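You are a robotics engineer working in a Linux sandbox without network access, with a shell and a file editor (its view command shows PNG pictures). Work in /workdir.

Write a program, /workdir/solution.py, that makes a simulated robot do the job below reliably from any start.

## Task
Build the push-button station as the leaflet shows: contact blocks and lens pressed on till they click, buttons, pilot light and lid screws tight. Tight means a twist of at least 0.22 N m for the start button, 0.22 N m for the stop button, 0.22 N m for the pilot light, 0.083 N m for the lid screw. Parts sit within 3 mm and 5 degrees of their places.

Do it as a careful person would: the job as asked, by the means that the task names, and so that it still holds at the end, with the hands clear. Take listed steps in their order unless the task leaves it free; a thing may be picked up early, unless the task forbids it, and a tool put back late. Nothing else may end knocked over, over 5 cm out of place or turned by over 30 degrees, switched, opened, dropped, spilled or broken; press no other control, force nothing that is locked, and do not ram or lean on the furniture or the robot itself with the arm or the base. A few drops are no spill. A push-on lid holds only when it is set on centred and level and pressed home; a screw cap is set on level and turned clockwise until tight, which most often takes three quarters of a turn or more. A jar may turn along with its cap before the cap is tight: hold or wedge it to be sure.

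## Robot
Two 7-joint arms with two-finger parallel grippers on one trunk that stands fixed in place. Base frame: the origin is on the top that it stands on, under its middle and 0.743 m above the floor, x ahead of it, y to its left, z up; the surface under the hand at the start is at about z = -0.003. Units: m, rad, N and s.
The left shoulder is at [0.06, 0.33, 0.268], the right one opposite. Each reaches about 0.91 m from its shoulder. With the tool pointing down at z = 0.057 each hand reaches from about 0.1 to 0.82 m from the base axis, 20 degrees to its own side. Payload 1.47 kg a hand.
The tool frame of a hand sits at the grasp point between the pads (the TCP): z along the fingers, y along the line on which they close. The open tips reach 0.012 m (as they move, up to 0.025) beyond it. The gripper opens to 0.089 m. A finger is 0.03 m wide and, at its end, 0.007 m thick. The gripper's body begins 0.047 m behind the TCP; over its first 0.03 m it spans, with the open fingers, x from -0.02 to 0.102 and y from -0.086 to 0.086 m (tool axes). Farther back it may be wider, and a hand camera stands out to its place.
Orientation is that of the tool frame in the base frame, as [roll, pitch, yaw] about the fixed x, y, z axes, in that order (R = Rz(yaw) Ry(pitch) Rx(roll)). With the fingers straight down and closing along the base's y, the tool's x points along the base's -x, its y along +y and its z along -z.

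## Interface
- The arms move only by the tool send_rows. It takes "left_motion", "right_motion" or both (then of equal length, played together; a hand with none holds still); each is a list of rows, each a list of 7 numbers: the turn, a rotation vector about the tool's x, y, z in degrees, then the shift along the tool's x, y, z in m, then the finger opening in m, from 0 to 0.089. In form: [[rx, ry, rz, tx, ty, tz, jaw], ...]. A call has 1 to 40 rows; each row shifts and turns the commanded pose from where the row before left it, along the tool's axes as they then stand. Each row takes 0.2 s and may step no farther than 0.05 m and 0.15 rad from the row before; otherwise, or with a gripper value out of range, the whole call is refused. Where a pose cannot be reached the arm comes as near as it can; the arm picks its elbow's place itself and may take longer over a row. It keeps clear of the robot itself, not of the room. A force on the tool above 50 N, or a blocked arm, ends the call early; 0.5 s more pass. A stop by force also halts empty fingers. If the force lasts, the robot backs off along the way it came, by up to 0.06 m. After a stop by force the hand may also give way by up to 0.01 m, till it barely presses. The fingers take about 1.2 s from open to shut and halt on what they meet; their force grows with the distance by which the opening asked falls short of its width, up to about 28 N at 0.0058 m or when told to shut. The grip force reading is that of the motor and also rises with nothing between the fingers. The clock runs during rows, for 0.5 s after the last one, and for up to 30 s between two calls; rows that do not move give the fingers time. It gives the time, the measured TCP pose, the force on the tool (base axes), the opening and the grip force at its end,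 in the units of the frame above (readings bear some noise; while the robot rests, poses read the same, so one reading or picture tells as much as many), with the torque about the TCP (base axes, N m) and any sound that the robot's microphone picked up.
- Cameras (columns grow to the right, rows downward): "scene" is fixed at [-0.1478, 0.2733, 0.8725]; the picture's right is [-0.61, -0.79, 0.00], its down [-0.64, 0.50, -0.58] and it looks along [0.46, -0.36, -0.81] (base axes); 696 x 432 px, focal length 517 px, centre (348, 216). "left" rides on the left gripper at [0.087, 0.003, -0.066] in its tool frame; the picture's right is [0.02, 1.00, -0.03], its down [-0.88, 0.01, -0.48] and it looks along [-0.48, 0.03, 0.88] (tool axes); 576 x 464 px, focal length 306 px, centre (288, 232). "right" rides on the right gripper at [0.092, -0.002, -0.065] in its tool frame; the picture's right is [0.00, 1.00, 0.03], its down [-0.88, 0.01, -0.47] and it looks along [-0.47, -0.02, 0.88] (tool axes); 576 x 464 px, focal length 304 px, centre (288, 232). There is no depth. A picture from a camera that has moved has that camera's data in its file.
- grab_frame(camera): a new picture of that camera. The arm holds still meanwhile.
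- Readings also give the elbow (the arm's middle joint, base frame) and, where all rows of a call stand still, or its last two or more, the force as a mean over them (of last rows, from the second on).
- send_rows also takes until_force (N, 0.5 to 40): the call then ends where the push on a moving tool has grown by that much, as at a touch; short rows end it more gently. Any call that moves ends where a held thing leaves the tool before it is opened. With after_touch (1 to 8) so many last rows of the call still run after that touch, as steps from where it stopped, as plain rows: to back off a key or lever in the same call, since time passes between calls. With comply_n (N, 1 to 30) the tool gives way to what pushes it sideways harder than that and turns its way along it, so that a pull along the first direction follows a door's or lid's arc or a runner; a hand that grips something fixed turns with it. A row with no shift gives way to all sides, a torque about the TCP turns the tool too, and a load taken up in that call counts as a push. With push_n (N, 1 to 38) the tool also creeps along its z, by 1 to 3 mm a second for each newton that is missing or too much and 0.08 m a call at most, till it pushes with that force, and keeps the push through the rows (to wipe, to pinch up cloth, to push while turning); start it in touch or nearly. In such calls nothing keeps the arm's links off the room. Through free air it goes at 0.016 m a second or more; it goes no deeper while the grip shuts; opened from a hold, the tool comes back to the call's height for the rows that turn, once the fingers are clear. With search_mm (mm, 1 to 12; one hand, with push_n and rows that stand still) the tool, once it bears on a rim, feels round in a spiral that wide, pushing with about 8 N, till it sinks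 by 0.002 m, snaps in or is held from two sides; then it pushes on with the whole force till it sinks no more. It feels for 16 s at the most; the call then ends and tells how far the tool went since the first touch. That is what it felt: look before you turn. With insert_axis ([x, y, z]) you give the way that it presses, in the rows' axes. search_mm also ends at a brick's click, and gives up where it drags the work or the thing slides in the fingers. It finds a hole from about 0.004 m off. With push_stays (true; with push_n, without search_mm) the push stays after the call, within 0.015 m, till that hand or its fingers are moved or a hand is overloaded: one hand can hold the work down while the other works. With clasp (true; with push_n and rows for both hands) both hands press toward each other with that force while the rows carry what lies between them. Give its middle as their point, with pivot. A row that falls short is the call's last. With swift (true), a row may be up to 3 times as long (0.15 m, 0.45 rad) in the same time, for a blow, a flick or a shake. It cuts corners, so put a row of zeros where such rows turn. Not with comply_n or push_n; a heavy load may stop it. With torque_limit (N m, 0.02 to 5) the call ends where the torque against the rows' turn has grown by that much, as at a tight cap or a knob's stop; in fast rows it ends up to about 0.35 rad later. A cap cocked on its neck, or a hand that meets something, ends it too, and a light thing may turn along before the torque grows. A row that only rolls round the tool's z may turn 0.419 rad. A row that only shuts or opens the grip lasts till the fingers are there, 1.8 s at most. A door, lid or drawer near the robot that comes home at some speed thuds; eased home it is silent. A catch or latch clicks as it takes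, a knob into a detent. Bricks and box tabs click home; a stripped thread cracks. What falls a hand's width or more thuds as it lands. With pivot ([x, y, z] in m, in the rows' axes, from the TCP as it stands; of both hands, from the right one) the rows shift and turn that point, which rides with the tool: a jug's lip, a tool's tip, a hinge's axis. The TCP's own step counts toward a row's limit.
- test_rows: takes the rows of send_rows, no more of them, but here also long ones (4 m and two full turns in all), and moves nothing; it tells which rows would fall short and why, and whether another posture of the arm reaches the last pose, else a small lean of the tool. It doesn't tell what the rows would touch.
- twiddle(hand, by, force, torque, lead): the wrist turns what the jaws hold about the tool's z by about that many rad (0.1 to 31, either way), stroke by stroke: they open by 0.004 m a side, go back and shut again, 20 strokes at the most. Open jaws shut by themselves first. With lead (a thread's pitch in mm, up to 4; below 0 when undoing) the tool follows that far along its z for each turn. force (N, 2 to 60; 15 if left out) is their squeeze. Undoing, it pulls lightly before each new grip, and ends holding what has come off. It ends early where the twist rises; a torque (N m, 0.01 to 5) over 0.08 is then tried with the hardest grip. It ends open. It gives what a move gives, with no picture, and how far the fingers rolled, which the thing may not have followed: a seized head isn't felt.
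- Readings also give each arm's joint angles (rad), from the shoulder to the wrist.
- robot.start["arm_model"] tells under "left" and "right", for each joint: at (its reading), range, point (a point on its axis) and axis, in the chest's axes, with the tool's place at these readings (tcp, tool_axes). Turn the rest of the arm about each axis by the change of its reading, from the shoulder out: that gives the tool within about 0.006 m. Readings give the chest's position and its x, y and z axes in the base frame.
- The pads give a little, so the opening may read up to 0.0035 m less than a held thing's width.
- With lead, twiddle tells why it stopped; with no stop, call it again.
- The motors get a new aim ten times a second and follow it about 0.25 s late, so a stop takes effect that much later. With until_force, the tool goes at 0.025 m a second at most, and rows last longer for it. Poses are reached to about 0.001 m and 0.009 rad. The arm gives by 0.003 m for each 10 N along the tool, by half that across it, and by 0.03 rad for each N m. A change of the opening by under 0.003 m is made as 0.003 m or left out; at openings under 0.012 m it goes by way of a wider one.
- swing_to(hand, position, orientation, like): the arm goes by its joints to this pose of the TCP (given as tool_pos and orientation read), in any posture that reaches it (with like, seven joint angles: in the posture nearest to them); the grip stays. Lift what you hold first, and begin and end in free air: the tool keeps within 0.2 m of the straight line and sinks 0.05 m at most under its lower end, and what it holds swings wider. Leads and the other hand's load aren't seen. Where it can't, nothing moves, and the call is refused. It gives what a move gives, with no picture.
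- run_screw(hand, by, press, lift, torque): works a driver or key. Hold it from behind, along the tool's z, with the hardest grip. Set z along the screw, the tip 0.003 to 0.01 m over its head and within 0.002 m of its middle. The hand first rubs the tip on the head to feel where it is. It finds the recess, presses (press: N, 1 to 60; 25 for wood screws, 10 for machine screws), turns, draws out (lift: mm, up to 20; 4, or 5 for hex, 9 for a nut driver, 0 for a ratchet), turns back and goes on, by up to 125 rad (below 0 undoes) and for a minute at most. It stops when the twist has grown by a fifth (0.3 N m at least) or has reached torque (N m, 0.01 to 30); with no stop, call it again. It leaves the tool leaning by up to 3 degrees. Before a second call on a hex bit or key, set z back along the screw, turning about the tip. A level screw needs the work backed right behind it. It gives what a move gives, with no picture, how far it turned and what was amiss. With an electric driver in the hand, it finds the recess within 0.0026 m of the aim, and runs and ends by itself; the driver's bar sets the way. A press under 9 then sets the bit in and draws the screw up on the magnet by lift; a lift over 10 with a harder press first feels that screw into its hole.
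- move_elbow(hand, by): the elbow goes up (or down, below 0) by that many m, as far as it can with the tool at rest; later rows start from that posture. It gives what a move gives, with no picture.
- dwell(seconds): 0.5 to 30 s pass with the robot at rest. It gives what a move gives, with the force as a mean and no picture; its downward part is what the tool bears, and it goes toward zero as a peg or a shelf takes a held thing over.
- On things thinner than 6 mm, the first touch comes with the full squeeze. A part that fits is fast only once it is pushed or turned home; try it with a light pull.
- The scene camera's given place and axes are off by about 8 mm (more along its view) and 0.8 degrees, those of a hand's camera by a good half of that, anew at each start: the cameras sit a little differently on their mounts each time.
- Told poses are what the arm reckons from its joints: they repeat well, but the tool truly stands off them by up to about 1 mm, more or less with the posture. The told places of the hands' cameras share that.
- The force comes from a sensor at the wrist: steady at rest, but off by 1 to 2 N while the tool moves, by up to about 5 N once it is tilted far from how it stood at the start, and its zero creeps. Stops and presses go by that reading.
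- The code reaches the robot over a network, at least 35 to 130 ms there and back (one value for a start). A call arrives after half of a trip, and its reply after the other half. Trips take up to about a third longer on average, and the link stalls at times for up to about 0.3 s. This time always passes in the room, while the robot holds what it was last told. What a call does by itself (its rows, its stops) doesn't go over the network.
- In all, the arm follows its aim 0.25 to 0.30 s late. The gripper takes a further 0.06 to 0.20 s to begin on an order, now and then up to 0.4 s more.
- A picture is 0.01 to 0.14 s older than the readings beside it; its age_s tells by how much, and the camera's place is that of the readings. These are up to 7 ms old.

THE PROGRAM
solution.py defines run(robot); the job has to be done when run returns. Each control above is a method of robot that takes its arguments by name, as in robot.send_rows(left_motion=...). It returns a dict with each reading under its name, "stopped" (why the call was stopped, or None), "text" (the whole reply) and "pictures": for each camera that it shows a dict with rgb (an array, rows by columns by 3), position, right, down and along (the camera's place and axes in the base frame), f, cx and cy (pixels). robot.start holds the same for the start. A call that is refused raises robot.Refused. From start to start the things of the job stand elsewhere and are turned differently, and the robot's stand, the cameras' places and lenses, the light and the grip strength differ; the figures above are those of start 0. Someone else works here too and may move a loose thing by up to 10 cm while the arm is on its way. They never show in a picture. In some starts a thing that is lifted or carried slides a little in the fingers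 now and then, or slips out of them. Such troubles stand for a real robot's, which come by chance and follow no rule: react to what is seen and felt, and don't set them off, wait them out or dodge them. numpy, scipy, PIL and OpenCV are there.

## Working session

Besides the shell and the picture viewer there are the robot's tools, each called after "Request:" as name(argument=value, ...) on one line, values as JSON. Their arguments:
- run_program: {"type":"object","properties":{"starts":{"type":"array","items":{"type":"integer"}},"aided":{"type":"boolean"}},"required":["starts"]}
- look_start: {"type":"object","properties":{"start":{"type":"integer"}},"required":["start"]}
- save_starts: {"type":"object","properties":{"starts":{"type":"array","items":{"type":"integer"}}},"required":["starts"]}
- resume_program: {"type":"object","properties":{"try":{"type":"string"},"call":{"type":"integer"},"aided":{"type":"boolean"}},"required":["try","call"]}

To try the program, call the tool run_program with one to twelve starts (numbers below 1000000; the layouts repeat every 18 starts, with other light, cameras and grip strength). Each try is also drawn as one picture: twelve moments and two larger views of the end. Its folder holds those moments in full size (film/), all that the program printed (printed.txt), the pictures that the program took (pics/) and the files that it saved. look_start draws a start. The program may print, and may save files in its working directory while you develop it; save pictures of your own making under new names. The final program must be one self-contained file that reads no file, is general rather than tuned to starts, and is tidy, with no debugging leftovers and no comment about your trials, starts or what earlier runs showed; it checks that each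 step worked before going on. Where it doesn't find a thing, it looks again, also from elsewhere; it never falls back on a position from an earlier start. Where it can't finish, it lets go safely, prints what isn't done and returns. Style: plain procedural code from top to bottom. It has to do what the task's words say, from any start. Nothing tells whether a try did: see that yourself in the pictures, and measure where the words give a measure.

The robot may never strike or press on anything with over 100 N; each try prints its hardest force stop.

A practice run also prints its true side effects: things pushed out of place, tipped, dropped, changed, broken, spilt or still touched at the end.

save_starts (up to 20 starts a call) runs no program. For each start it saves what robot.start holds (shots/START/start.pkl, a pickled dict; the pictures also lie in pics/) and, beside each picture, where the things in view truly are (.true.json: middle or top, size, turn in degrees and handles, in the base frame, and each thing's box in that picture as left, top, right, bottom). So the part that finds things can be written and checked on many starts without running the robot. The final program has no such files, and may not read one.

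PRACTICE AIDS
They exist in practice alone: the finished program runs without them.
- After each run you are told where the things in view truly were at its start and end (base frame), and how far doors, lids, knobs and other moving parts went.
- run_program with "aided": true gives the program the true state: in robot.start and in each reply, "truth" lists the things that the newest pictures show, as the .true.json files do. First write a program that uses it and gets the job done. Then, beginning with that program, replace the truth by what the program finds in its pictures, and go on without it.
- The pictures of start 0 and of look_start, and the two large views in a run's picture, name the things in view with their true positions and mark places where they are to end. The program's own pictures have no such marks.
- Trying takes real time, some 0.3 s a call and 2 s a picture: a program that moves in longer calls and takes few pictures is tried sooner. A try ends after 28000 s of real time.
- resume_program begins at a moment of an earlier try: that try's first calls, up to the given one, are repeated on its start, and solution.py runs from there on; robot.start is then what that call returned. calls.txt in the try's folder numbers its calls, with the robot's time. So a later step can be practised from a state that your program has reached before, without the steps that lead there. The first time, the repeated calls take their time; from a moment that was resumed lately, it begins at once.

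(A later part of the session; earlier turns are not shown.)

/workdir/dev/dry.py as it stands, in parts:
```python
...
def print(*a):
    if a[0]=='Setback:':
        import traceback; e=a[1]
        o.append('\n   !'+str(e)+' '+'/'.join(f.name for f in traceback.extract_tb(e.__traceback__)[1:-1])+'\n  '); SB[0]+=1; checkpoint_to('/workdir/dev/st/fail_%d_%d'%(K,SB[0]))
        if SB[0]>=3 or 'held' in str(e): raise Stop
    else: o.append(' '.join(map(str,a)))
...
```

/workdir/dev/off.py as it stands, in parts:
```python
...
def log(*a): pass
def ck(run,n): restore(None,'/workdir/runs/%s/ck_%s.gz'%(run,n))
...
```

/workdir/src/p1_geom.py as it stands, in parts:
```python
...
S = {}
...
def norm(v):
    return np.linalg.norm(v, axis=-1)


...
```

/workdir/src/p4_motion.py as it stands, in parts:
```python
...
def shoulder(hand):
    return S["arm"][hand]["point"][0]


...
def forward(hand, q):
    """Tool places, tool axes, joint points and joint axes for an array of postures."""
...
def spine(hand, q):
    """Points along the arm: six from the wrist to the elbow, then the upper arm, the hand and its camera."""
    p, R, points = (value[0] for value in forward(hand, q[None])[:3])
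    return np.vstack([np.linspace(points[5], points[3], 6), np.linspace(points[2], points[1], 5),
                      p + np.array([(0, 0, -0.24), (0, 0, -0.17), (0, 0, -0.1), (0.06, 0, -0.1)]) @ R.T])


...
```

```bash
cd /workdir && cat src/p7_task.py
```

```text
# ---------------------------------------------------------------- seating parts

def over_seat(part, body=None):
    """How far the part stands from its seat, in mm along the base's axes."""
    return to_body(S["base"], (body or part)["t"]) / MM - part["seat"]


def look_at_station(hand, part, goal):
    """Brings the held part to the goal and fits both it and the station afresh."""
    travel(hand, *tool_for(part, goal))
    view = snap(hand)
    fit_in_hand(hand, part, view)
    refit(S["base"], [view])


def lower_in(hand, part, yaw):
    """Sets the held part into its seat as far as a light push takes it; where it catches, it taps around."""
    rim, rest, limit = FITS[family(part["kind"])][:3]
    taps, scatter = {"grommet": (24, (0.2, 0.36)), "screw": (15, 0.5)}.get(family(part["kind"]), (9, 0.5))
    S["avoid"].append((hand, *tool_for(part, seat_pose(part, 0, yaw))))
    lookout = seat_pose(part, max(42, 60 - part["seat"][2]), yaw)
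    if part["kind"] == "lid":
        sides = [seat_pose(part, 50, yaw, (0, y)) for y in (-95, 95)]
        poses, cloud = [tool_for(part, side) for side in sides], obstacles(coarse=True)
        lookout = sides[np.argmin(postures(hand, poses)[1] - [100 * path_clearance(hand, [p], [R], cloud) for p, R in poses])]
    for k in range(taps):
        if k % 3 == 0:
            look_at_station(hand, part, lookout)
            move(hand, *tool_for(part, seat_pose(part, max(rim + 11, 26), yaw)))
        descend(hand, *tool_for(part, seat_pose(part, rest, yaw, spiral(k) * scatter)), (rim - rest + 2.5) * MM, 2.5 * MM)
        if over_seat(part)[2] < limit:
            return S["avoid"].pop()
        rise(hand, max(rim + 3 - over_seat(part)[2], 3) * MM)
    raise RuntimeError(f"the {part['kind']} did not go in")


def press(hand, clicks):
    """Pushes along the fingers, harder and harder till the clicks outnumber these, and eases off.
    The arm bends aside under load, so the hard pushes sway against that."""
    for force in (16, 29, 34, 38):
        if S["clicks"] <= clicks:
            aside = unit((reading(hand, "force") - S["unloaded"][hand]) * [1, 1, 0]) @ tool(hand)[1] * 0.5 * MM
            send(hand, [[0, 0, 0, *(k * aside), S["jaw"][hand]] for k in ([1] * 8 + [-1] * 8 if force > 30 else [0] * 5)], push_n=force)
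    hold_still(hand, 6, push_n=float(max(1.0, 1.5 + S["unloaded"][hand][2])))


def grips_from_above(height, width, azimuths):
    """Grips along a part's axis, with the fingertips at this height on it."""
    return [{"p": EZ * (height + pad_tip(width) + MM), "R": pointing_down(azimuth), "width": width, "cost": 0}
            for azimuth in azimuths]


def reach_over(hand, part, grip, jaw):
    """Takes the empty hand over its grip on a seated part and fits the station afresh; gives the picture."""
    p, R = grip_pose(part, grip)
    travel(hand, p + 0.06 * EZ, R)
    set_jaw(hand, jaw)
    view = snap(hand)
    refit(S["base"], [view])
    p, R = grip_pose(part, grip)
    move(hand, p + 0.04 * EZ, R, until_force=7)
    return view


def press_home(part):
    """Presses a seated block or lens with the fingertips till it clicks."""
    height, width, step = (15, 0.0, 30) if part["kind"] == "lens" else (33, 0.014, 180)
    choices = grips_from_above((height + 4) * MM * S["scale"], width, range(0, 360, step))
    cost, hand, grip, _ = carries([part], [part], choices, obstacles([part]))[0]
    need(np.isfinite(cost), f"the {part['kind']} is out of reach")
    clicks = S["clicks"]
    reach_over(hand, part, grip, width)
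    descend(hand, *grip_pose(part, grip), beyond=8 * MM)
    press(hand, clicks)
    sunk = grip_pose(part, grip)[0][2] - tool(hand)[0][2]
    rise(hand, 0.05)
    need(S["clicks"] > clicks or sunk > 3 * MM, f"the {part['kind']} did not click")
    part["fast"] = True


def press_again(blocks):
    """Presses one block after the other for as long as the clicks tell that one has popped out."""
    for block in reversed(blocks):
        if S["clicks"] < len(blocks):
            attempt(press_home, block)


def in_seat(part, body):
    """Whether the body stands as the part does in its seat."""
    limit, _, symmetry = FITS[family(part["kind"])][2:]
    off, R = over_seat(part, body), S["base"]["R"].T @ body["R"]
    askew = 0 if is_round(part["kind"]) else abs((heading(R[:, 0]) + symmetry / 2) % symmetry - symmetry / 2)
    return norm(off[:2]) < 2.5 and off[2] < limit + 0.5 and max(askew, angle_between(R[:, 2], EZ)) < 5


def sits_well(part, views):
    """Whether the views show the part in its seat."""
    others, fits = in_sight_of(part), []
    for body in (seat_pose(part, over) for over in {0, min(FITS[family(part["kind"])][1], 4)}):
        body["t"] += best_shift(body, views, lattice([EX, EY], [2 * MM] * 2, 0.5 * MM), 1.5, others)[0]
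        fits.append(refine(body, views, (2 * MM, 2 * MM, MM, 0.02, 0.02, 0.03), others))
    fit = max(fits, key=lambda fit: judge(fit, views, others))
    return judge(fit, views, others) > 0.22 and in_seat(part, fit)


def confirm_seat(hand, part):
    """Looks at the seated part from where the hand is and, in doubt, from all round."""
    part.update(seat_pose(part), seated=True)
    base, lid = S["base"], part["kind"] == "lid"
    station = {**base, "kind": "box", "shape": S["shapes"]["box"]} if lid else base
    for distance in (0.2, 0.26) if lid else (0, 0.16, 0.22):
        views = close_ups(hand, middle(part), distance) if distance else [snap(hand)]
        fit = settled(station, views, [] if lid else in_sight_of(base))
        if convincing(fit):
            base.update(t=fit["t"], R=turn(EZ, heading(fit["R"][:, 0])))
            follow_base()
            if sits_well(part, views):
                return base.update(kind=station["kind"], shape=station["shape"])
    refit(base, views)
    lose(part, "does not sit in its place")


def install(part):
    """Fetches the part and puts it into its seat."""
    look_for(part)
    kind = family(part["kind"])
    floor, symmetry = FITS[kind][3:]
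    if "fast" in part and in_seat(part, part):
        return part.update(seat_pose(part), seated=True)
    if kind == "button" and part.get("setbacks"):
        mend_plate(plate_under(part))
    hand, yaw = fetch(part, [{**seat_pose(part, 8 * (kind == "screw"), yaw), "yaw": yaw} for yaw in range(0, 360, symmetry)], floor)
    clicks, clicking = S["clicks"], kind in ("block", "lens")
    lower_in(hand, part, yaw)
    part["fast"] = kind in ("grommet", "lid", "plate")
    if clicking:
        press(hand, clicks)
    let_go(hand, part, (1.2 if kind == "block" else 2.5) * MM)
    if kind == "button":
        part.update(seat_pose(part), seated=True)
        roll(hand, np.degrees(-wrist_roll(hand)) - 150)
        turn_button(hand, 300, 1)
        loosen(hand, 3 * MM)
    rise(hand, 0.06)
    part["fast"] |= clicking and S["clicks"] > clicks
    confirm_seat(hand, part)


# ---------------------------------------------------------------- holding the station

def awkwardness(places, axis, tall):
    """How badly a station on these places, with its length along the axis, suits two hands.
    The one that has no screwdriver will hold it from its end, and that wrist needs room from its own shoulder."""
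    crowding = sum(np.maximum(0.15 - tall[cell_of(places + end * axis)], 0) for end in (0.09, -0.09))
    for handle, end in itertools.product(S["handles"][:1], (0.3, -0.3)):
        wrist = places + end * axis - shoulder(other_hand(nearest_hand(handle)))
        crowding = crowding + 0.8 * np.maximum(0.23 - norm(wrist[..., :2]), 0)
    return norm((places - 0.3 * EX)[..., :2] / [0.1, 0.08]) ** 2 + 5 * axis[0] ** 2 + 100 * crowding


def place_station():
    """Moves the station between the arms if that gives the hands clearly more room. With its lid on, it is slid."""
    base, places, closed = S["base"], lattice([EX, EY], [0.16, 0.2], 0.01) + 0.32 * EX, S["base"]["kind"] == "box"
    clear = np.ones(MAP_SIZE[::-1], np.uint8)
    clear[cell_of(S["fixtures"][S["fixtures"][:, 2] > S["table"] + 0.065])] = 0
    tall, room = cv2.distanceTransform(clear, cv2.DIST_L2, 5) * CELL, free_room(base)
    outline = np.vstack([lattice([EX, EY], [0.1, 0.03], 0.0099), lattice([EX, EY], [0.015, 0.043], 0.014)]) * S["scale"]
    now, goals = awkwardness(base["t"], base["R"][:, 0], tall), []
    for yaw in range(-90, 91, 10) if closed else range(0, 360, 10):
        R = turn(EZ, yaw + heading(base["R"][:, 0]))
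        cost = awkwardness(places, R[:, 0], tall)
        for share in np.linspace(1, 0.1, 10 if closed else 1):
            swept = base["t"] + share * (places[:, None] - base["t"]) + outline @ (turn(EZ, share * yaw) @ base["R"]).T
            cost[room[cell_of(swept)].min(1) < 0.004 + 0.014 * share] = np.inf
        if cost.min() < 0.7 * now - (0.5 if closed else 1):
            goals.append({**resting("base", R, places[cost.argmin()]), "cost": cost.min()})
    if goals and closed:
        slide_station(goals)
    elif goals:
        carry_out(base, carries([base], goals, grips("base", [floor_under(base)]), obstacles([base]))[0])


def slide_station(goals):
    """Draws the station over the table, by one of its ends, to the easiest of the goals."""
    base, cloud = S["base"], obstacles([S["base"]])
    choices = [grip for hand in HANDS for grip in braces(hand, cloud, ((-12, 13), (-22, 15)))]
    cost, hand, grip, goal = carries([base], goals, choices, cloud)[0]
    need(np.isfinite(cost) and is_clear(hand, grip_pose(base, grip), grip_pose(goal, grip), cloud), "the station cannot be slid")
    take_hold(hand, {**grip, "hand": hand})
    p, R = grip_pose(goal, grip)
    move(hand, vec(*p[:2], aim(hand)[0][2]), R, step=5 * MM, until_force=8)
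    p, R = tool(hand)
    base["R"] = turn(EZ, heading(R @ grip["R"][0]))
    base["t"] = vec(*(p - base["R"] @ grip["p"])[:2], base["t"][2])
    follow_base()
    release()
    refit(base, [snap(hand)])


def arm_cloud(hand, q, jaw):
    """Points on the gripper and the forearm in this posture."""
    p, R = (value[0] for value in forward(hand, q[None])[:2])
    halves = np.vstack([np.stack(np.meshgrid(*[np.linspace(a, b, int((b - a) / 0.015) + 2) for a, b in ends.T]), -1).reshape(-1, 3)
                        for ends in gripper_boxes(jaw)])
    balls = spine(hand, q)[:6, None] + 0.06 * unit(lattice(np.eye(3), [2] * 3, 1))
    return np.vstack([np.vstack([halves, halves * [1, -1, 1]]) @ R.T + p, balls.reshape(-1, 3)])


def braces(hand, cloud, stances=((-12, 32), (-25, 32), (-35, 37), (-45, 44), (-53, 51), (68, 40), (73, 42), (78, 45))):
    """The ways in which this hand can hold the station by one of its ends, at these leans and heights of the fingertips."""
    width, found = 58.2 * MM * S["scale"], []
    for end in (-1, 1):
        for lean, height in stances:
            R = pointing_down(90 + 90 * end * np.sign(lean), lean)
            grip = {"p": vec(86 * end, 0, height) * MM * S["scale"] - R[:, 2] * pad_tip(width), "R": R, "width": width + 0.014}
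            cost = grip_costs(hand, [grip], [S["base"]], cloud)[0, 0] + abs(abs(lean) - 25) / 60
            if np.isfinite(cost):
                pose = grip_pose(S["base"], grip)
                q = postures(hand, [pose])[0][0]
                kept = bool(S["brace"]) and S["brace"]["hand"] == hand and np.allclose(S["brace"]["p"], grip["p"])
                found.append({**grip, "hand": hand, "pose": pose, "cost": cost - 2 * kept, "kept": kept,
                              "cloud": arm_cloud(hand, q, width), "spine": spine(hand, q)[:13]})
    return found


def brace(jobs, bodies=()):
    """Holds the station, clear of the bodies, for one of the jobs: a hand and the pose from which it turns.
    Gives the job's number."""
    cloud, plans = obstacles([S["base"]], held=False), []
    around = np.vstack([cloud] + [to_world(body, body["shape"]["cloud"]) for body in bodies])
    options = {hand: braces(other_hand(hand), around) for hand in {hand for hand, _ in jobs}}
    for number, (hand, (p, R)) in enumerate(jobs):
        poses = [(p, R @ turn(EZ, angle)) for angle in (0, 45, 90)]
        qs, costs = lifting_postures(hand, poses)
        if np.isfinite(costs).all() and np.ptp(qs, axis=0).max() < 2 and min(clearance(p, R, 0.045, cloud) for p, R in poses) > 5 * MM:
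            spines = [spine(hand, q) for q in qs]
            for option in options[hand]:
                room = min(min(clearance(p, R, 0.045, option["cloud"]), arm_clearance(points, option["cloud"]),
                               self_clearance(hand, points, option["spine"])) for points, (p, R) in zip(spines, poses))
                crossed = (option["pose"][0] - p) @ unit(shoulder(hand) - shoulder(option["hand"])) > 0.03
                plans += [(costs.max() + option["cost"] + 0.045 / room + 2 * crossed, number, option)] if room > 4 * MM else []
    need(plans, "the station cannot be held")
    _, number, option = min(plans, key=lambda plan: plan[0])
    if not option["kept"]:
        take_hold(option["hand"], option)
    return number


def take_hold(hand, grip):
    release()
    p, R = grip_pose(S["base"], grip)
    S["avoid"].append((hand, p, R))
    travel(hand, p + 0.06 * EZ, R)
    set_jaw(hand, grip["width"] + 4 * MM)
    refit(S["base"], [snap(hand)])
    S["brace"], S["resting"][hand] = grip, grip["spine"]
    need(not move(hand, *grip_pose(S["base"], grip), step=0.01, until_force=8)["stopped"], "the holding hand met something")
    need(abs(set_jaw(hand, 0) - 57 * MM * S["scale"]) < 4 * MM, "the holding hand missed the station")
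    S["avoid"].pop()


def release():
    """Lets go of the station and clears the holding hand away."""
    if S["brace"]:
        hand = S["brace"]["hand"]
        park(other_hand(hand))
        work_with(hand)
        S["brace"] = None
        loosen(hand, 8 * MM)
        rise(hand, 0.06)


# ---------------------------------------------------------------- tightening

def wrist_roll(hand):
    """The last joint's angle, counted the way that tightens."""
    arm = S["arm"][hand]
    return reading(hand, "joint angles")[6] * np.sign(arm["axis"][6] @ arm["R"][:, 2])


def roll(hand, degrees, step=23.0, rest=0, **options):
    count = int(abs(degrees) // step) + 1
    p, R = aim(hand)
    S["aim"][hand] = p, R @ turn(EZ, degrees)
    jaw = S["jaw"][hand]
    return send(hand, [[0, 0, degrees / count, 0, 0, 0, jaw]] * count + [[0] * 6 + [jaw]] * rest, **options)


def turn_button(hand, span, strokes, torque=0.08):
    """Turns the button between the fingers, with a light push, till it resists with the torque; keeps hold."""
    place, start = tool(hand)[0], wrist_roll(hand)
    for stroke in range(strokes):
        if stroke:
            loosen(hand, 3 * MM)
            roll(hand, np.degrees(start - wrist_roll(hand)))
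        set_jaw(hand, 0)
        move(hand, place - 3 * MM * EZ)
        stopped = roll(hand, span, 12, torque_limit=torque)["stopped"]
        place[2] = tool(hand)[0][2]
        move(hand, place)
        if stopped:
            break


def wring(hand, torque, span):
< truncated lines 308-325 >
...s, shifts, 1.5, others)) for body in (seat_pose(plate, 2, yaw) for yaw in range(-96, 97, 6))]
    trials.sort(key=lambda trial: -trial[2])
    bodies = [seat_pose(plate, 0, yaw) for yaw in range(-18, 19, 6)]
    bodies += [{**body, "t": body["t"] + shift, "riding": True} for body, shift, _ in trials[:4]]
    fits = [refine(body, views, (MM, MM, MM, 0.02, 0.02, 0.1), others) for body in bodies]
    fit = max(({**fit, "mark": judge(fit, views, others)} for fit in fits), key=lambda fit: fit["mark"] - 0.08 * ("riding" in fit))
    skew = max(abs(heading(fit["R"][:, 0] @ S["base"]["R"])), 2.5 * norm(over_seat(plate, fit)[:2]) * ("riding" in fit))
    return {**fit, "skew": skew * convincing(fit)}


def square_plate(plate, fit):
    """Nudges a plate that has ridden up on a rib or on its collar back between the ribs, by its front end."""
    release()
    width, back = 37 * MM * S["scale"], over_seat(plate, fit)[1] * ("riding" in fit)
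    points = to_body(seat_pose(plate), to_world(fit, fit["shape"]["cloud"])) / MM
    front = points[points[:, 1] < back - 17, 0]
    aside = np.clip(0, front.max(initial=0) - 22, front.min(initial=0) + 22)
    choices = [{**grip, "p": grip["p"] - 0.034 * EY} for grip in grips_from_above(2 * MM, width, (90, 270))]
    cost, hand, grip, _ = carries([plate], [plate], choices, obstacles([S["base"]]))[0]
    need(np.isfinite(cost), f"the {plate['kind']} is out of reach")
    reach_over(hand, plate, grip, width + 0.012)
    descend(hand, *grip_pose(seat_pose(plate, 0, 0, (aside, back)), grip), beyond=0, force=2.5)
    set_jaw(hand, width)
    if abs(back) > 1:
        set_jaw(hand, 0)
    move(hand, *grip_pose(plate, grip))
    loosen(hand, 2 * MM)
    rise(hand, 0.06)
    raise RuntimeError(f"the {plate['kind']} lay askew")


def mend_plate(plate):
    """Sees to it that a plate which has no button yet lies in its place."""
    if not plate["seated"]:
        install(plate)
    views = close_ups(nearest_hand(plate["t"]), middle(plate), 0.18)
    refit(S["base"], views)
    fit = plate_as_seen(plate, views)
    if not convincing(fit):
        lose(plate, "has left its place")
    if fit["skew"] > 4.9:
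        square_plate(plate, fit)


def tighten_button(part):
    """Turns a button tight while the other hand holds the station. Its plate has to lie square before and after."""
    if S["in a row"] % 4 == 2:
        place_station()
    width, _, foot = grip_faces(part["kind"], EZ)[0][1:4]
    width, hands = width * MM * S["scale"], [hand for hand in HANDS for _ in range(12)]
    choices = grips_from_above(max(foot - 1, 19) * MM * S["scale"], width, range(0, 360, 30)) * 2
    number = brace([(hand, grip_pose(part, grip)) for hand, grip in zip(hands, choices)])
    hand, plate = hands[number], plate_under(part)
    fit = plate_as_seen(plate, [reach_over(hand, part, choices[number], width + 9 * MM)])
    askew = fit["skew"] > min(3.3 + 0.3 * part.get("setbacks", 0), 4.9)
    if askew and not part.get("run down"):
        square_plate(plate, fit)
    need(not descend(hand, *grip_pose(part, choices[number]), beyond=0), f"the fingers did not get to the {part['kind']}")
    start, part["run down"] = wrist_roll(hand), not askew
    if askew:
        roll(hand, 85)
        turn_button(hand, -85, 10, 1.0)
        raise RuntimeError(f"the {plate['kind']} was clamped askew")
    need(abs(set_jaw(hand, 0) + MM - width) < 3 * MM, f"the fingers missed the {part['kind']}")
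    turn_button(hand, 85, 20)
    for _ in range(3):
        loosen(hand, 3 * MM)
        roll(hand, np.degrees(start - wrist_roll(hand)))
        set_jaw(hand, 0)
        twist = wring(hand, 0.31, 80)
        roll(hand, -np.degrees(0.06 * twist))
        if twist > 0.26:
            break
    loosen(hand, 3 * MM)
    rise(hand, 0.06)
    need(twist > 0.26, f"the {part['kind']} did not get tight")
    view = snap(hand)
    refit(S["base"], [view])
    need(plate_as_seen(plate, [view])["skew"] < 4.9, f"the {plate['kind']} turned along")
    part["fast"] = True


def spot_driver(places):
    """Looks for the screwdriver in its stand at these places, and notes the floor of its hole; tells whether it is there."""
    for place in places[:2]:
        foot = vec(*place[:2], S["table"])
        views = close_ups(nearest_hand(foot), foot + 0.15 * EZ, 0.22, (-28, -14, 0))
        stand = [{"shape": join([box(-18, 18, -18, 18, -9, 70)]), "R": np.eye(3), "t": foot}]
        upright = {**S["driver"], "R": np.eye(3), "t": foot + 7 * MM * EZ}
        upright["t"] += best_shift(upright, views, lattice([EX, EY], [0.021] * 2, 3 * MM), 4, stand)[0]
        fits = [refine({**upright, "R": turn(EZ, yaw)}, views, LOOSE, stand, reaches=(16, 12, 8, 6, 4, 3, 2, 2))
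                for yaw in range(0, 180, 45)]
        fit = max(fits, key=lambda fit: judge(fit, views, stand))
        if judge(fit, views, stand) > 0.33:
            lean = fit["R"][:, 2] * [0.068, 0.068, 0]
            S["stand"] = fit["t"] + unit(lean) * max(norm(lean) - 3 * MM, 0)
            S["handles"] = [S["stand"]]
            S["driver"].update(t=fit["t"], R=fit["R"])
            map_fixtures()
            return True
    return False


def find_driver():
    """Makes sure that the screwdriver stands in its stand, and where."""
    driver = S["driver"]
    if spot_driver(S["handles"]):
        return
    if "from" in driver:
        look_for(driver)
        stow_driver(*fetch(driver, [{"t": S["stand"], "R": turn(EZ, yaw), "yaw": yaw} for yaw in range(0, 360, 20)], 90))
    else:
        S["handles"] = handle_places(sweep(0.04))
    need(spot_driver(S["handles"]), "the screwdriver was not found")


def over_stand(hand, goal, pose):
    """The tool's pose once it has drawn the screwdriver out of the stand; it leans if the arm is too short."""
    level = np.cross(goal["t"] - shoulder(hand), EZ)
    tip = goal["t"] + goal["R"][:, 2] * 0.082 * S["scale"]
    poses = [(tip + turn(level, lean) @ (pose[0] - goal["t"]), turn(level, lean) @ pose[1]) for lean in range(14)]
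    return poses[np.argmin(postures(hand, poses)[1] + [0.15 * lean + 5 * (lean > 7) for lean in range(14)])]


def take_driver(hand):
    """Draws the screwdriver out of its stand, held from behind."""
    driver = S["driver"]
    work_with(hand)
    choices = grips_from_above(0.141 * S["scale"], 30.3 * MM * S["scale"], range(0, 360, 90))
    poses, cloud = [grip_pose(driver, grip) for grip in choices], obstacles([driver])
    costs = postures(hand, poses)[1] + [k % 2 if clearance(*pose, 0.06, cloud) > 5 * MM else np.inf for k, pose in enumerate(poses)]
    need(np.isfinite(costs.min()), "the screwdriver is out of reach")
    over = over_stand(hand, driver, poses[costs.argmin()])
    travel(hand, *over)
    set_jaw(hand, 0.06)
    move(hand, *poses[costs.argmin()], step=4 * MM, until_force=5)
    need(norm(tool(hand)[0] - poses[costs.argmin()][0]) < 5 * MM, "the fingers did not get to the screwdriver")
    grasp(hand, driver, choices[costs.argmin()])
    need(not move(hand, *over, step=0.012)["stopped"], "the screwdriver did not come free")


def carry_driver(hand, p, R):
    """Takes the screwdriver to well above this pose of the tool, and sees how it sits in the fingers."""
    travel(hand, *raised(hand, (p, R), postures(hand, [(p, R)])[0][0], p[2] + 0.04))
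    fit_in_hand(hand, S["driver"], snap(hand))


def stow_driver(hand, yaw):
    """Sets the held screwdriver upright into its stand, tapping ever farther round till it finds the hole."""
    driver = S["driver"]
    for k in range(30):
        spot = {"t": S["stand"] + vec(*spiral(driver.get("taps", 0) % 120), 0) * 1.3 * MM, "R": turn(EZ, yaw)}
        if k % 6 == 0:
            carry_driver(hand, *over_stand(hand, spot, tool_for(driver, spot)))
        p, R = tool_for(driver, spot)
        over = over_stand(hand, spot, (p, R))
        move(hand, *over)
        move(hand, p - 3 * MM * EZ, R, step=4 * MM, until_force=6)
        if norm(tool(hand)[0] - p) < 0.02:
            let_go(hand, driver, 0.012)
            driver.update(t=None, taps=0)
            return move(hand, *over, step=0.015)
        move(hand, *over, step=0.012)
        driver["taps"] = driver.get("taps", 0) + 1
    raise RuntimeError("the screwdriver did not go into its stand")


def brace_for(hand, screw):
    """Holds the station so that this hand can work the screwdriver on the screw; gives the tool's azimuth for that."""
    driver, azimuths = S["driver"], range(0, 360, 20)
    driver["seat"] = screw["seat"] + 19.6 * EZ
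    standing = seat_pose(driver)
    return azimuths[brace([(hand, (to_world(standing, 0.165 * EZ), pointing_down(azimuth))) for azimuth in azimuths], [standing])]


def tap(hand, yaw, aside):
    """Lifts the screwdriver's tip and sets it down so far beside the screw's axis; gives where it came to rest."""
    p, R = tool_for(S["driver"], seat_pose(S["driver"], 5.5, yaw, aside))
    rise(hand, p[2] - aim(hand)[0][2])
    move(hand, p, R)
    move(hand, p - 0.013 * EZ, R, step=0.8 * MM, until_force=2.5)
    return over_seat(S["driver"])


def find_recess(hand, yaw):
    """Looks at the screw and taps about on its head till the tip sinks in; gives where it rests."""
    look_at_station(hand, S["driver"], seat_pose(S["driver"], 20, yaw))
    top, misses = tap(hand, yaw, (0, -2.7))[2], 0
    while misses < 18:
        tip = tap(hand, yaw, 0.9 * spiral(misses))
        top, misses = max(top, tip[2]), (misses + 1) * (tip[2] < top + 0.7)
        if 1.3 < top - tip[2] < 3.45:
            return tip
    raise RuntimeError("the screwdriver did not find a screw's recess")


def quarter_turns(hand, yaw, tip):
    """Turns the screw a few times, as long as the tip falls back into the recess; tells whether it got tight."""
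    for _ in range(7):
        rise(hand, -4 * MM)
        if move(hand, *tool_for(S["driver"], seat_pose(S["driver"], tip[2] - 4, yaw - 90, tip[:2])), torque_limit=0.06)["stopped"]:
            rise(hand, -6 * MM)
            twist = wring(hand, 0.135, 36)
            roll(hand, -3)
            if twist > 0.115 and over_seat(S["driver"])[2] < -1:
                return True
        depth, tip = over_seat(S["driver"])[2], tap(hand, yaw, tip[:2])
        if not -0.8 < tip[2] - depth < 1.5:
            break
    return False


def drive(hand, screw):
    """Runs a screw in till it is tight, while the other hand holds the station."""
    driver = S["driver"]
    yaw = brace_for(hand, screw) - heading(tool_for(driver, S["base"])[1][:, 0])
    carry_driver(hand, *tool_for(driver, seat_pose(driver, 20, yaw)))
    need(norm(driver["in hand"][0]) < 0.141 * S["scale"] + 0.04, "the screwdriver slid in the fingers")
    screw["fast"] = any(quarter_turns(hand, yaw, find_recess(hand, yaw)) for _ in range(9))
    rise(hand, 0.03)
    need(screw["fast"], "a screw did not get tight")


def tighten_screws(screws):
    """Fetches the screwdriver, drives the far screw and then the near one, and puts it back."""
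    find_driver()
    if S["in a row"] % 4 == 2:
        place_station()
    hand = nearest_hand(S["driver"]["t"])
    screws = sorted((screw for screw in screws if not screw["fast"]), key=lambda screw: -norm(screw["t"] - shoulder(hand)))
    if screws:
        brace_for(hand, screws[0])
        take_driver(hand)
        for screw in screws:
            drive(hand, screw)
        stow_driver(hand, heading(S["driver"]["from"]["R"][:, 0]))
        release()
        find_driver()


# ---------------------------------------------------------------- the job

def back_off():
    """After a setback: puts back what the working hand holds and takes both hands into free air."""
    hand = S["working"]
    held = [part for part in S["parts"] if "held" in part]
    if not S["brace"] or S["brace"]["hand"] != hand:
        if not held and S["jaw"][hand] == 0:
            loosen(hand)
        move(hand, tool(hand)[0] + 0.05 * EZ * (tool(hand)[0][2] < 0.3), step=0.01)
    for part in held:
        if part is S["driver"] and part["from"]["R"][2, 2] > 0.9:
            stow_driver(hand, heading(part["from"]["R"][:, 0]))
        else:
            put_back(hand, part)
    release()


def lay_down():
    """Lowers what a hand still holds till it touches, and lets go."""
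    for part in S["parts"]:
        if "held" in part:
            hand = part.pop("held")
            move(hand, vec(*tool(hand)[0][:2], S["table"]), step=5 * MM, until_force=4)
            loosen(hand)
            rise(hand, 0.1)


def find_station():
    """Looks for the base together with all that is seated on it."""
    base, former = S["base"], dict(S["base"])
    S["shapes"][base["kind"]], base["t"] = whole_shape(base), None
    try:
        look_near(base, base["hint"])
        look_for(base)
    finally:
        base["shape"] = S["shapes"][base["kind"]] = former["shape"]
        base["t"] = former["t"] if base["t"] is None else base["t"]
    del base["hint"]
    follow_base()


def attempt(action, *arguments):
    """Tries the action; after a setback it says why, backs off and gives False."""
    try:
        if S["shaken"]:
            back_off()
        S["shaken"] = False
        if "hint" in S["base"]:
            find_station()
        for part in S["parts"]:
            if "hint" in part:
                look_near(part, part.pop("hint"))
        action(*arguments)
    except (RuntimeError, S["robot"].Refused) as setback:
        print("Setback:", setback)
        S["shaken"] = True
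    S["in a row"] = (S["in a row"] + 1) * S["shaken"]
    return not S["shaken"]


def see_to(action, parts, state):
    """Works through the parts till each has reached the state."""
    for _ in range(5):
        for part in parts:
            for _ in range(2):
                if not part.get(state) and not attempt(action, part):
                    part["setbacks"] = part.get("setbacks", 0) + 1
                    need(S["in a row"] < 14, "nothing works any more")
    need(all(part.get(state) for part in parts), "a step failed again and again")


def build():
    survey()
    for parts in S["steps"]:
        kind = family(parts[0]["kind"])
        if kind in ("block", "grommet", "lid"):
            attempt(place_station) or attempt(place_station)
        see_to(install, parts, "seated")
        if kind == "screw":
            need(any(attempt(tighten_screws, parts) for _ in range(8)), "the screwdriver's work failed again and again")
        else:
            see_to(tighten_button if kind == "button" else press_home, parts, "fast")
        if kind in ("block", "grommet"):
            press_again(S["steps"][0])
        release()


def run(robot):
    begin(robot)
    try:
        build()
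    except (RuntimeError, robot.Refused) as reason:
        print("Stopped:", reason)
    if not any(attempt(park, S["working"]) for _ in range(3)):
        lay_down()
    undone = [part["kind"] for part in S["parts"][1:-1] if not (part.get("seated") and part["fast"])]
    print("Not done: " + ", ".join(undone) if undone else "The station is built.")
```

```bash
cd /workdir && export OMP_NUM_THREADS=1 OPENBLAS_NUM_THREADS=1 && cat > dev/y2.py <<'EOF'
exec(open('/workdir/dev/off.py').read())
import re
ck('055_start99',1041)
print(S['arm']['right']['range'].round(2).tolist())
ev=[];ok=[]
for f in sorted(glob.glob('/workdir/runs/0[45]*/log.txt')):
    for l in open(f):
        m=re.match(r'(\d+) \S+ (send_rows|swing_to) ([lr]) .*? q (\[.*?\])(.*)',l)
        if not m: continue
        q=np.array(eval(m[4])); h='left' if m[3]=='l' else 'right'
        if "robot's body" in m[5]: ev.append((f.split('/')[3],int(m[1]),h,q))
        elif q[3]>2.75: ok.append((f.split('/')[3],int(m[1]),h,q))
def desc(h,q):
    p,R,pts,ax=(v[0] for v in forward(h,q[None]))
    sp=spine(h,q); sh=shoulder(h)
    return '%s q %s tcp %s wrist-sh %.0f hand-sh %s  hand-col %s mast %.0f'%(h[0],q.tolist(),np.int32(p*1000).tolist(),1000*norm(sp[0]-sh),np.int32(1000*norm(sp[11:]-sh)).tolist(),np.int32(1000*norm((sp[11:]-sh)[:,:2])).tolist(),1000*norm(sp[:,:2]).min())
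last=None
for r,n,h,q in ev:
    if last is None or np.abs(q-last).max()>0.1: print(r,n,desc(h,q))
    last=q
print('OK')
ok.sort(key=lambda e:norm(spine(e[2],e[3])[11:]-shoulder(e[2])).min())
last=None;c=0
for r,n,h,q in ok:
    if last is None or np.abs(q-last).max()>0.1: print(r,n,desc(h,q)); c+=1
    last=q
    if c>12: break
EOF
python3 dev/y2.py | cut -c1-200
```

```text
[[-3.05, 3.05], [-2.02, 2.06], [-3.05, 3.05], [-0.05, 3.16], [-3.05, 3.05], [-1.66, 3.11], [-3.05, 3.05]]
044_start22 13 r q [2.44, -1.69, -0.39, 1.85, -1.21, 2.72, -3.06] tcp [419, -341, 359] wrist-sh 487 hand-sh [489, 444, 407, 395]  hand-col [360, 359, 359, 346] mast 335
044_start24 1148 r q [1.34, -0.16, -0.48, 1.96, -0.07, 1.32, -0.61] tcp [358, -7, 309] wrist-sh 463 hand-sh [520, 486, 460, 507]  hand-col [437, 438, 438, 486] mast 281
046_start35 476 l q [0.24, -0.68, 0.17, 2.98, 0.06, 1.35, -0.1] tcp [162, 293, 104] wrist-sh 187 hand-sh [231, 193, 175, 235]  hand-col [227, 192, 158, 210] mast 313
046_start37 423 l q [0.86, -0.68, 0.01, 2.98, 0.06, 1.37, 0.08] tcp [118, 241, 107] wrist-sh 187 hand-sh [230, 191, 172, 231]  hand-col [225, 190, 155, 206] mast 257
046_start37 435 r q [1.18, 0.51, 0.12, 1.76, 0.59, 0.99, 1.18] tcp [122, 241, 111] wrist-sh 506 hand-sh [574, 570, 574, 578]  hand-col [572, 569, 570, 569] mast 161
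046_start40 493 r q [0.56, -0.71, 0.41, 3.16, 0.42, 0.71, 0.72] tcp [196, -187, 55] wrist-sh 134 hand-sh [202, 204, 228, 263]  hand-col [200, 199, 198, 237] mast 262
047_start39 96 r q [1.08, 0.92, 0.08, 1.33, 0.82, 1.68, -2.4] tcp [100, 214, 96] wrist-sh 580 hand-sh [636, 608, 588, 570]  hand-col [632, 600, 573, 565] mast 204
047_start39 103 l q [1.65, -0.03, -1.34, 2.78, 0.4, 1.47, -2.88] tcp [104, 213, 99] wrist-sh 246 hand-sh [283, 240, 212, 173]  hand-col [274, 219, 169, 157] mast 277
047_start39 444 r q [1.07, 0.98, 0.13, 1.27, 0.8, 1.65, -2.38] tcp [93, 228, 83] wrist-sh 589 hand-sh [646, 621, 602, 583]  hand-col [641, 610, 585, 576] mast 205
047_start58 13 r q [2.43, -1.69, -0.4, 1.85, -1.21, 2.72, -3.05] tcp [420, -343, 357] wrist-sh 487 hand-sh [489, 444, 407, 394]  hand-col [362, 361, 360, 346] mast 335
050_start8 270 r q [-2.05, -0.49, 0.25, 3.08, 1.26, 0.67, -2.19] tcp [60, -591, 67] wrist-sh 157 hand-sh [202, 221, 257, 271]  hand-col [202, 213, 229, 258] mast 242
051_start8 127 r q [-1.68, -0.69, -0.79, 3.16, 0.5, 0.56, -1.99] tcp [13, -567, 78] wrist-sh 134 hand-sh [203, 211, 241, 242]  hand-col [203, 202, 212, 230] mast 165
052_start53 4 l q [2.37, -1.71, -0.35, 1.95, -1.01, 2.73, -3.06] tcp [371, 357, 359] wrist-sh 465 hand-sh [455, 407, 366, 365]  hand-col [312, 312, 312, 311] mast 335
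052_start53 498 l q [0.24, -0.66, 0.17, 2.98, 0.06, 1.35, -0.1] tcp [159, 294, 102] wrist-sh 187 hand-sh [231, 193, 175, 235]  hand-col [227, 192, 156, 208] mast 313
052_start55 532 l q [0.93, -0.61, -0.06, 3.0, 0.03, 1.28, 0.09] tcp [118, 239, 89] wrist-sh 181 hand-sh [229, 195, 182, 242]  hand-col [227, 192, 157, 208] mast 255
052_start55 535 l q [2.11, -1.94, -1.41, 2.86, -0.96, 2.2, 1.32] tcp [120, 244, 83] wrist-sh 223 hand-sh [228, 195, 183, 243]  hand-col [227, 191, 155, 206] mast 256
052_start55 544 r q [1.15, 0.57, 0.15, 1.75, 0.58, 0.93, 1.15] tcp [131, 246, 84] wrist-sh 508 hand-sh [577, 576, 584, 590]  hand-col [576, 575, 576, 576] mast 167
052_start63 965 r q [-0.29, -0.4, 0.05, 2.88, -0.2, 1.38, 2.91] tcp [149, -402, 103] wrist-sh 217 hand-sh [258, 217, 193, 142]  hand-col [258, 213, 170, 133] mast 301
052_start63 969 r q [-0.3, -0.34, 0.05, 2.94, -0.21, 1.25, 2.96] tcp [141, -399, 74] wrist-sh 199 hand-sh [248, 214, 200, 146]  hand-col [247, 203, 161, 123] mast 303
052_start63 973 r q [-1.3, -0.62, 1.22, 2.93, 0.32, 1.22, 2.49] tcp [143, -399, 62] wrist-sh 202 hand-sh [252, 221, 209, 155]  hand-col [250, 206, 164, 125] mast 167
053_start76 674 r q [1.27, -0.94, -0.89, 3.16, -0.83, 0.49, 3.0] tcp [223, -107, 109] wrist-sh 134 hand-sh [196, 211, 246, 213]  hand-col [187, 211, 237, 191] mast 261
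053_start83 444 r q [0.99, -0.88, 0.44, 3.16, 0.44, 0.87, 1.65] tcp [119, -147, 74] wrist-sh 134 hand-sh [199, 194, 214, 203]  hand-col [193, 193, 192, 180] mast 188
053_start86 388 r q [-0.08, -1.34, -1.03, 3.16, -1.6, 1.05, -1.94] tcp [257, -544, 129] wrist-sh 134 hand-sh [173, 199, 243, 209]  hand-col [163, 199, 237, 189] mast 324
054_start93 86 r q [1.05, 0.94, 0.12, 1.31, 0.79, 1.68, -2.39] tcp [103, 214, 94] wrist-sh 583 hand-sh [639, 611, 589, 571]  hand-col [634, 602, 574, 566] mast 210
054_start93 256 l q [-1.02, -0.23, 0.43, 3.05, 1.16, 1.32, -2.78] tcp [265, 245, 88] wrist-sh 166 hand-sh [208, 206, 227, 212]  hand-col [193, 177, 181, 195] mast 274
054_start94 377 l q [-0.63, -0.62, 0.59, 3.08, 0.83, 1.51, -2.9] tcp [144, 212, 89] wrist-sh 157 hand-sh [195, 174, 180, 154]  hand-col [194, 160, 140, 138] mast 229
054_start99 1003 r q [-0.96, -0.63, -0.02, 3.0, 0.07, 1.31, 0.12] tcp [132, -405, 93] wrist-sh 181 hand-sh [228, 192, 178, 237]  hand-col [225, 190, 154, 205] mast 193
054_start99 1043 r q [-1.54, -0.2, -0.08, 2.85, 0.34, 1.42, -2.89] tcp [136, -416, 99] wrist-sh 226 hand-sh [265, 223, 199, 155]  hand-col [263, 211, 164, 142] mast 278
054_start99 1055 r q [-1.03, -0.64, -0.02, 2.99, 0.11, 1.32, 0.17] tcp [136, -409, 98] wrist-sh 184 hand-sh [230, 193, 178, 237]  hand-col [227, 192, 158, 207] mast 182
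054_start99 1065 r q [-1.56, -0.22, -0.09, 2.86, 0.34, 1.41, -2.88] tcp [134, -419, 98] wrist-sh 223 hand-sh [262, 221, 198, 154]  hand-col [260, 210, 164, 141] mast 273
054_start99 1077 r q [-1.04, -0.64, -0.02, 2.99, 0.11, 1.33, 0.18] tcp [135, -408, 99] wrist-sh 184 hand-sh [229, 192, 177, 235]  hand-col [226, 191, 156, 205] mast 181
054_start99 1087 r q [-1.56, -0.2, -0.08, 2.85, 0.34, 1.42, -2.89] tcp [134, -417, 99] wrist-sh 226 hand-sh [265, 223, 199, 155]  hand-col [263, 211, 164, 142] mast 278
054_start99 1099 r q [-1.06, -0.65, -0.01, 2.99, 0.12, 1.33, 0.18] tcp [136, -410, 100] wrist-sh 184 hand-sh [229, 193, 177, 235]  hand-col [226, 191, 157, 206] mast 177
055_start99 1062 r q [-1.2, -0.67, 0.34, 3.0, 0.22, 1.32, -0.35] tcp [133, -407, 92] wrist-sh 181 hand-sh [227, 192, 179, 238]  hand-col [224, 190, 155, 207] mast 161
055_start99 1082 r q [-0.17, -0.18, -0.82, 2.89, -0.08, 1.11, -2.99] tcp [131, -409, 41] wrist-sh 214 hand-sh [269, 240, 230, 170]  hand-col [265, 218, 172, 127] mast 321
OK
053_start74 1305 r q [1.46, -0.95, 0.1, 2.91, -0.19, 1.59, 2.58] tcp [120, -221, 174] wrist-sh 208 hand-sh [237, 187, 153, 123]  hand-col [205, 178, 153, 121] mast 139
046_start48 991 r q [-0.17, -0.9, -0.03, 2.89, 0.21, 1.57, -2.68] tcp [187, -299, 172] wrist-sh 214 hand-sh [244, 194, 161, 126]  hand-col [214, 186, 161, 125] mast 315
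054_start96 486 r q [0.44, -0.92, 0.03, 2.92, -0.24, 1.55, 2.6] tcp [192, -332, 166] wrist-sh 205 hand-sh [237, 189, 159, 129]  hand-col [209, 183, 159, 128] mast 319
046_start48 974 r q [-0.36, -1.14, -0.0, 2.88, 0.15, 1.6, -2.46] tcp [197, -341, 202] wrist-sh 217 hand-sh [245, 193, 156, 131]  hand-col [179, 166, 153, 122] mast 288
047_start58 392 l q [1.08, -1.09, 0.04, 2.87, -0.1, 1.56, 2.5] tcp [148, 216, 199] wrist-sh 220 hand-sh [250, 200, 164, 132]  hand-col [189, 175, 161, 124] mast 213
055_start120 590 r q [0.93, -0.76, 0.12, 3.05, -0.19, 1.27, 2.66] tcp [167, -259, 99] wrist-sh 166 hand-sh [215, 184, 177, 135]  hand-col [211, 184, 158, 124] mast 221
055_start99 1400 r q [2.28, -1.32, 0.02, 3.04, -0.12, 1.31, -2.22] tcp [-38, -173, 182] wrist-sh 169 hand-sh [216, 182, 172, 138]  hand-col [155, 163, 171, 138] mast 196
054_start99 224 l q [1.38, -1.07, -0.02, 2.87, 0.13, 1.54, -2.48] tcp [56, 180, 198] wrist-sh 220 hand-sh [252, 202, 168, 138]  hand-col [192, 179, 166, 131] mast 174
041_start14 151 r q [1.62, -1.09, -0.45, 3.1, -0.44, 1.13, -2.78] tcp [115, -150, 114] wrist-sh 151 hand-sh [207, 188, 195, 138]  hand-col [188, 187, 187, 127] mast 190
045_start21 635 l q [0.66, -0.55, 0.02, 2.83, -0.24, 1.55, 2.85] tcp [181, 308, 148] wrist-sh 231 hand-sh [263, 214, 179, 138]  hand-col [256, 214, 173, 138] mast 294
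054_start94 382 l q [-0.03, -0.8, -0.17, 3.08, 0.48, 1.51, -2.49] tcp [143, 212, 137] wrist-sh 157 hand-sh [195, 161, 154, 139]  hand-col [193, 160, 139, 137] mast 294
055_start122 402 l q [2.5, -0.87, 0.18, 2.8, -0.12, 1.62, 2.6] tcp [-32, 230, 197] wrist-sh 240 hand-sh [267, 213, 171, 139]  hand-col [226, 197, 170, 131] mast 233
045_start21 638 l q [0.39, -1.2, 0.0, 3.04, -0.06, 1.53, -0.3] tcp [171, 299, 149] wrist-sh 169 hand-sh [204, 160, 139, 196]  hand-col [169, 153, 137, 193] mast 329
```

```bash
cd /workdir && grep -n -E "^(==|!!)|# (take|inspect|refit|TRUE)" runs/055_start99/log.txt | awk -F: '$1>1500' | cut -c1-150 | tail -62; sed -n 306,327p src/p7_task.py
```

```text
1502:   # inspect screw [283.2, -501.8, -1.3] 0.04 [283.7, -475.1, -1.2] [-0.98, 0.0, 0.17] cpu 1.0
1546:   # inspect screw [449.4, -463.2, -1.2] 0.14 [448.8, -452.1, -1.2] [-0.98, -0.0, 0.17] cpu 0.9
1556:!! Setback: the screw was not found
1558:== install screw cpu 282
1592:   # inspect screw [438.6, -430.8, -1.3] 0.18 [442.8, -432.2, -1.3] [-0.98, 0.0, 0.17] cpu 1.0
1601:   # inspect screw [433.1, -506.1, -1.2] 0.15 [447.4, -492.1, -1.1] [-0.98, 0.0, 0.17] cpu 0.8
1613:   # inspect screw [417.0, -495.7, -1.3] 0.08 [428.8, -503.8, -1.3] [-0.98, 0.0, 0.17] cpu 1.0
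1635:   # refit screw [5.5, -4.0, 0.0] -1.6 0.35
1636:!! Setback: the screw cannot be gripped as it lies
1638:== install screw cpu 310
1659:   # inspect screw [344.8, 111.6, -1.3] 0.09 [326.9, 97.1, -1.2] [-0.98, -0.0, 0.17] cpu 1.0
1693:   # inspect screw [447.2, -491.0, -1.3] 0.12 [447.9, -477.3, -1.3] [-0.98, 0.0, 0.17] cpu 0.9
1703:   # inspect screw [415.6, -458.8, -1.3] 0.07 [417.7, -490.4, -1.3] [-0.98, 0.0, 0.17] cpu 0.8
1714:   # take screw 6.51 left [241.1, -15.9, 62.1] grip [-20.7, -0.0, 30.8] w 9.5 lean 8 72 to 270
1718:!! Setback: the screw lies otherwise than it seemed to
1720:== install screw cpu 335
1736:!! Setback: the screw is not as it was
1738:== install screw cpu 341
1775:   # inspect screw [-74.4, -91.9, -1.3] 0.1 [-87.6, -65.0, -1.3] [-0.98, -0.0, 0.17] cpu 1.9
1787:   # inspect screw [283.1, -465.5, -1.3] 0.13 [283.2, -490.9, -1.3] [-0.98, 0.0, 0.17] cpu 1.0
1793:   # inspect screw [-51.7, -55.2, -1.3] 0.3 [-34.2, -35.5, -1.3] [-0.98, -0.0, 0.17] cpu 2.2
1806:   # take screw 10.87 right [234.4, -16.8, 61.9] grip [-20.8, -0.0, 19.3] w 9.5 lean 0 0 to [406.3, 31.6, -2.8]
1813:   # refit screw [1.0, 1.2, 0.0] -2.3 0.35
1818:!! Setback: the fingers did not get to the screw
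1820:== install screw cpu 371
1831:   # refit screw [-0.1, -0.6, -0.0] -0.6 0.27
1832:   # take screw 5.77 right [235.7, -16.4, 63.4] grip [-23.5, 7.2, 13.2] w 18.3 lean 12 12 to [370.4, -127.7, -2.8]
1836:   # refit screw [6.3, -3.0, 0.0] 0.3 0.34
1842:!! Setback: the screw is not between the fingers
1844:== install screw cpu 392
1866:   # inspect screw [324.7, 149.6, -1.3] 0.02 [316.6, 141.6, -1.3] [-0.98, -0.0, 0.17] cpu 1.0
1897:   # inspect screw [5.8, 431.5, -1.3] 0.0 [-2.4, 423.7, -1.3] [-0.98, -0.0, 0.17] cpu 0.9
1908:   # inspect screw [448.3, -474.9, -1.3] 0.15 [446.6, -462.5, -1.3] [-0.98, 0.0, 0.17] cpu 1.0
1917:   # inspect screw [432.8, -509.9, -1.2] 0.18 [448.6, -490.9, -1.3] [-0.98, -0.0, 0.17] cpu 0.8
1928:   # take screw 5.73 left [242.6, -13.0, 62.0] grip [-20.7, 0.0, 30.8] w 9.5 lean 8 72 to 270
1932:!! Setback: the screw lies otherwise than it seemed to
1933:!! Stopped: a step failed again and again
1935:== park  cpu 415
1939:!! Not done: screw, screw, lens

def wring(hand, torque, span):
    """Turns on in small steps till the twist reaches the torque; gives the greatest twist felt."""
    twist = greatest = 0.0
    while greatest < torque and span > 0:
        step = 2.5 if twist > 0.6 * torque else 4.0
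        roll(hand, step, rest=3)
        twist = reading(hand, "wrist_torque")[2] - S["untwisted"]
        greatest, span = max(greatest, twist), span - step
    return greatest


def plate_under(button):
    return next(part for part in S["parts"] if family(part["kind"]) == "plate" and part["seat"][0] == button["seat"][0])


def plate_as_seen(plate, views):
    """The fit of a seated plate. Its skew, in degrees, is how far it has turned or else ridden up on its collar."""
    others, shifts = in_sight_of(plate), lattice([EX, EY], [6 * MM] * 2, MM)
    trials = [(body, *best_shift(body, views, shifts, 1.5, others)) for body in (seat_pose(plate, 2, yaw) for yaw in range(-96, 97, 6))]
    trials.sort(key=lambda trial: -trial[2])
    bodies = [seat_pose(plate, 0, yaw) for yaw in range(-18, 19, 6)]
```

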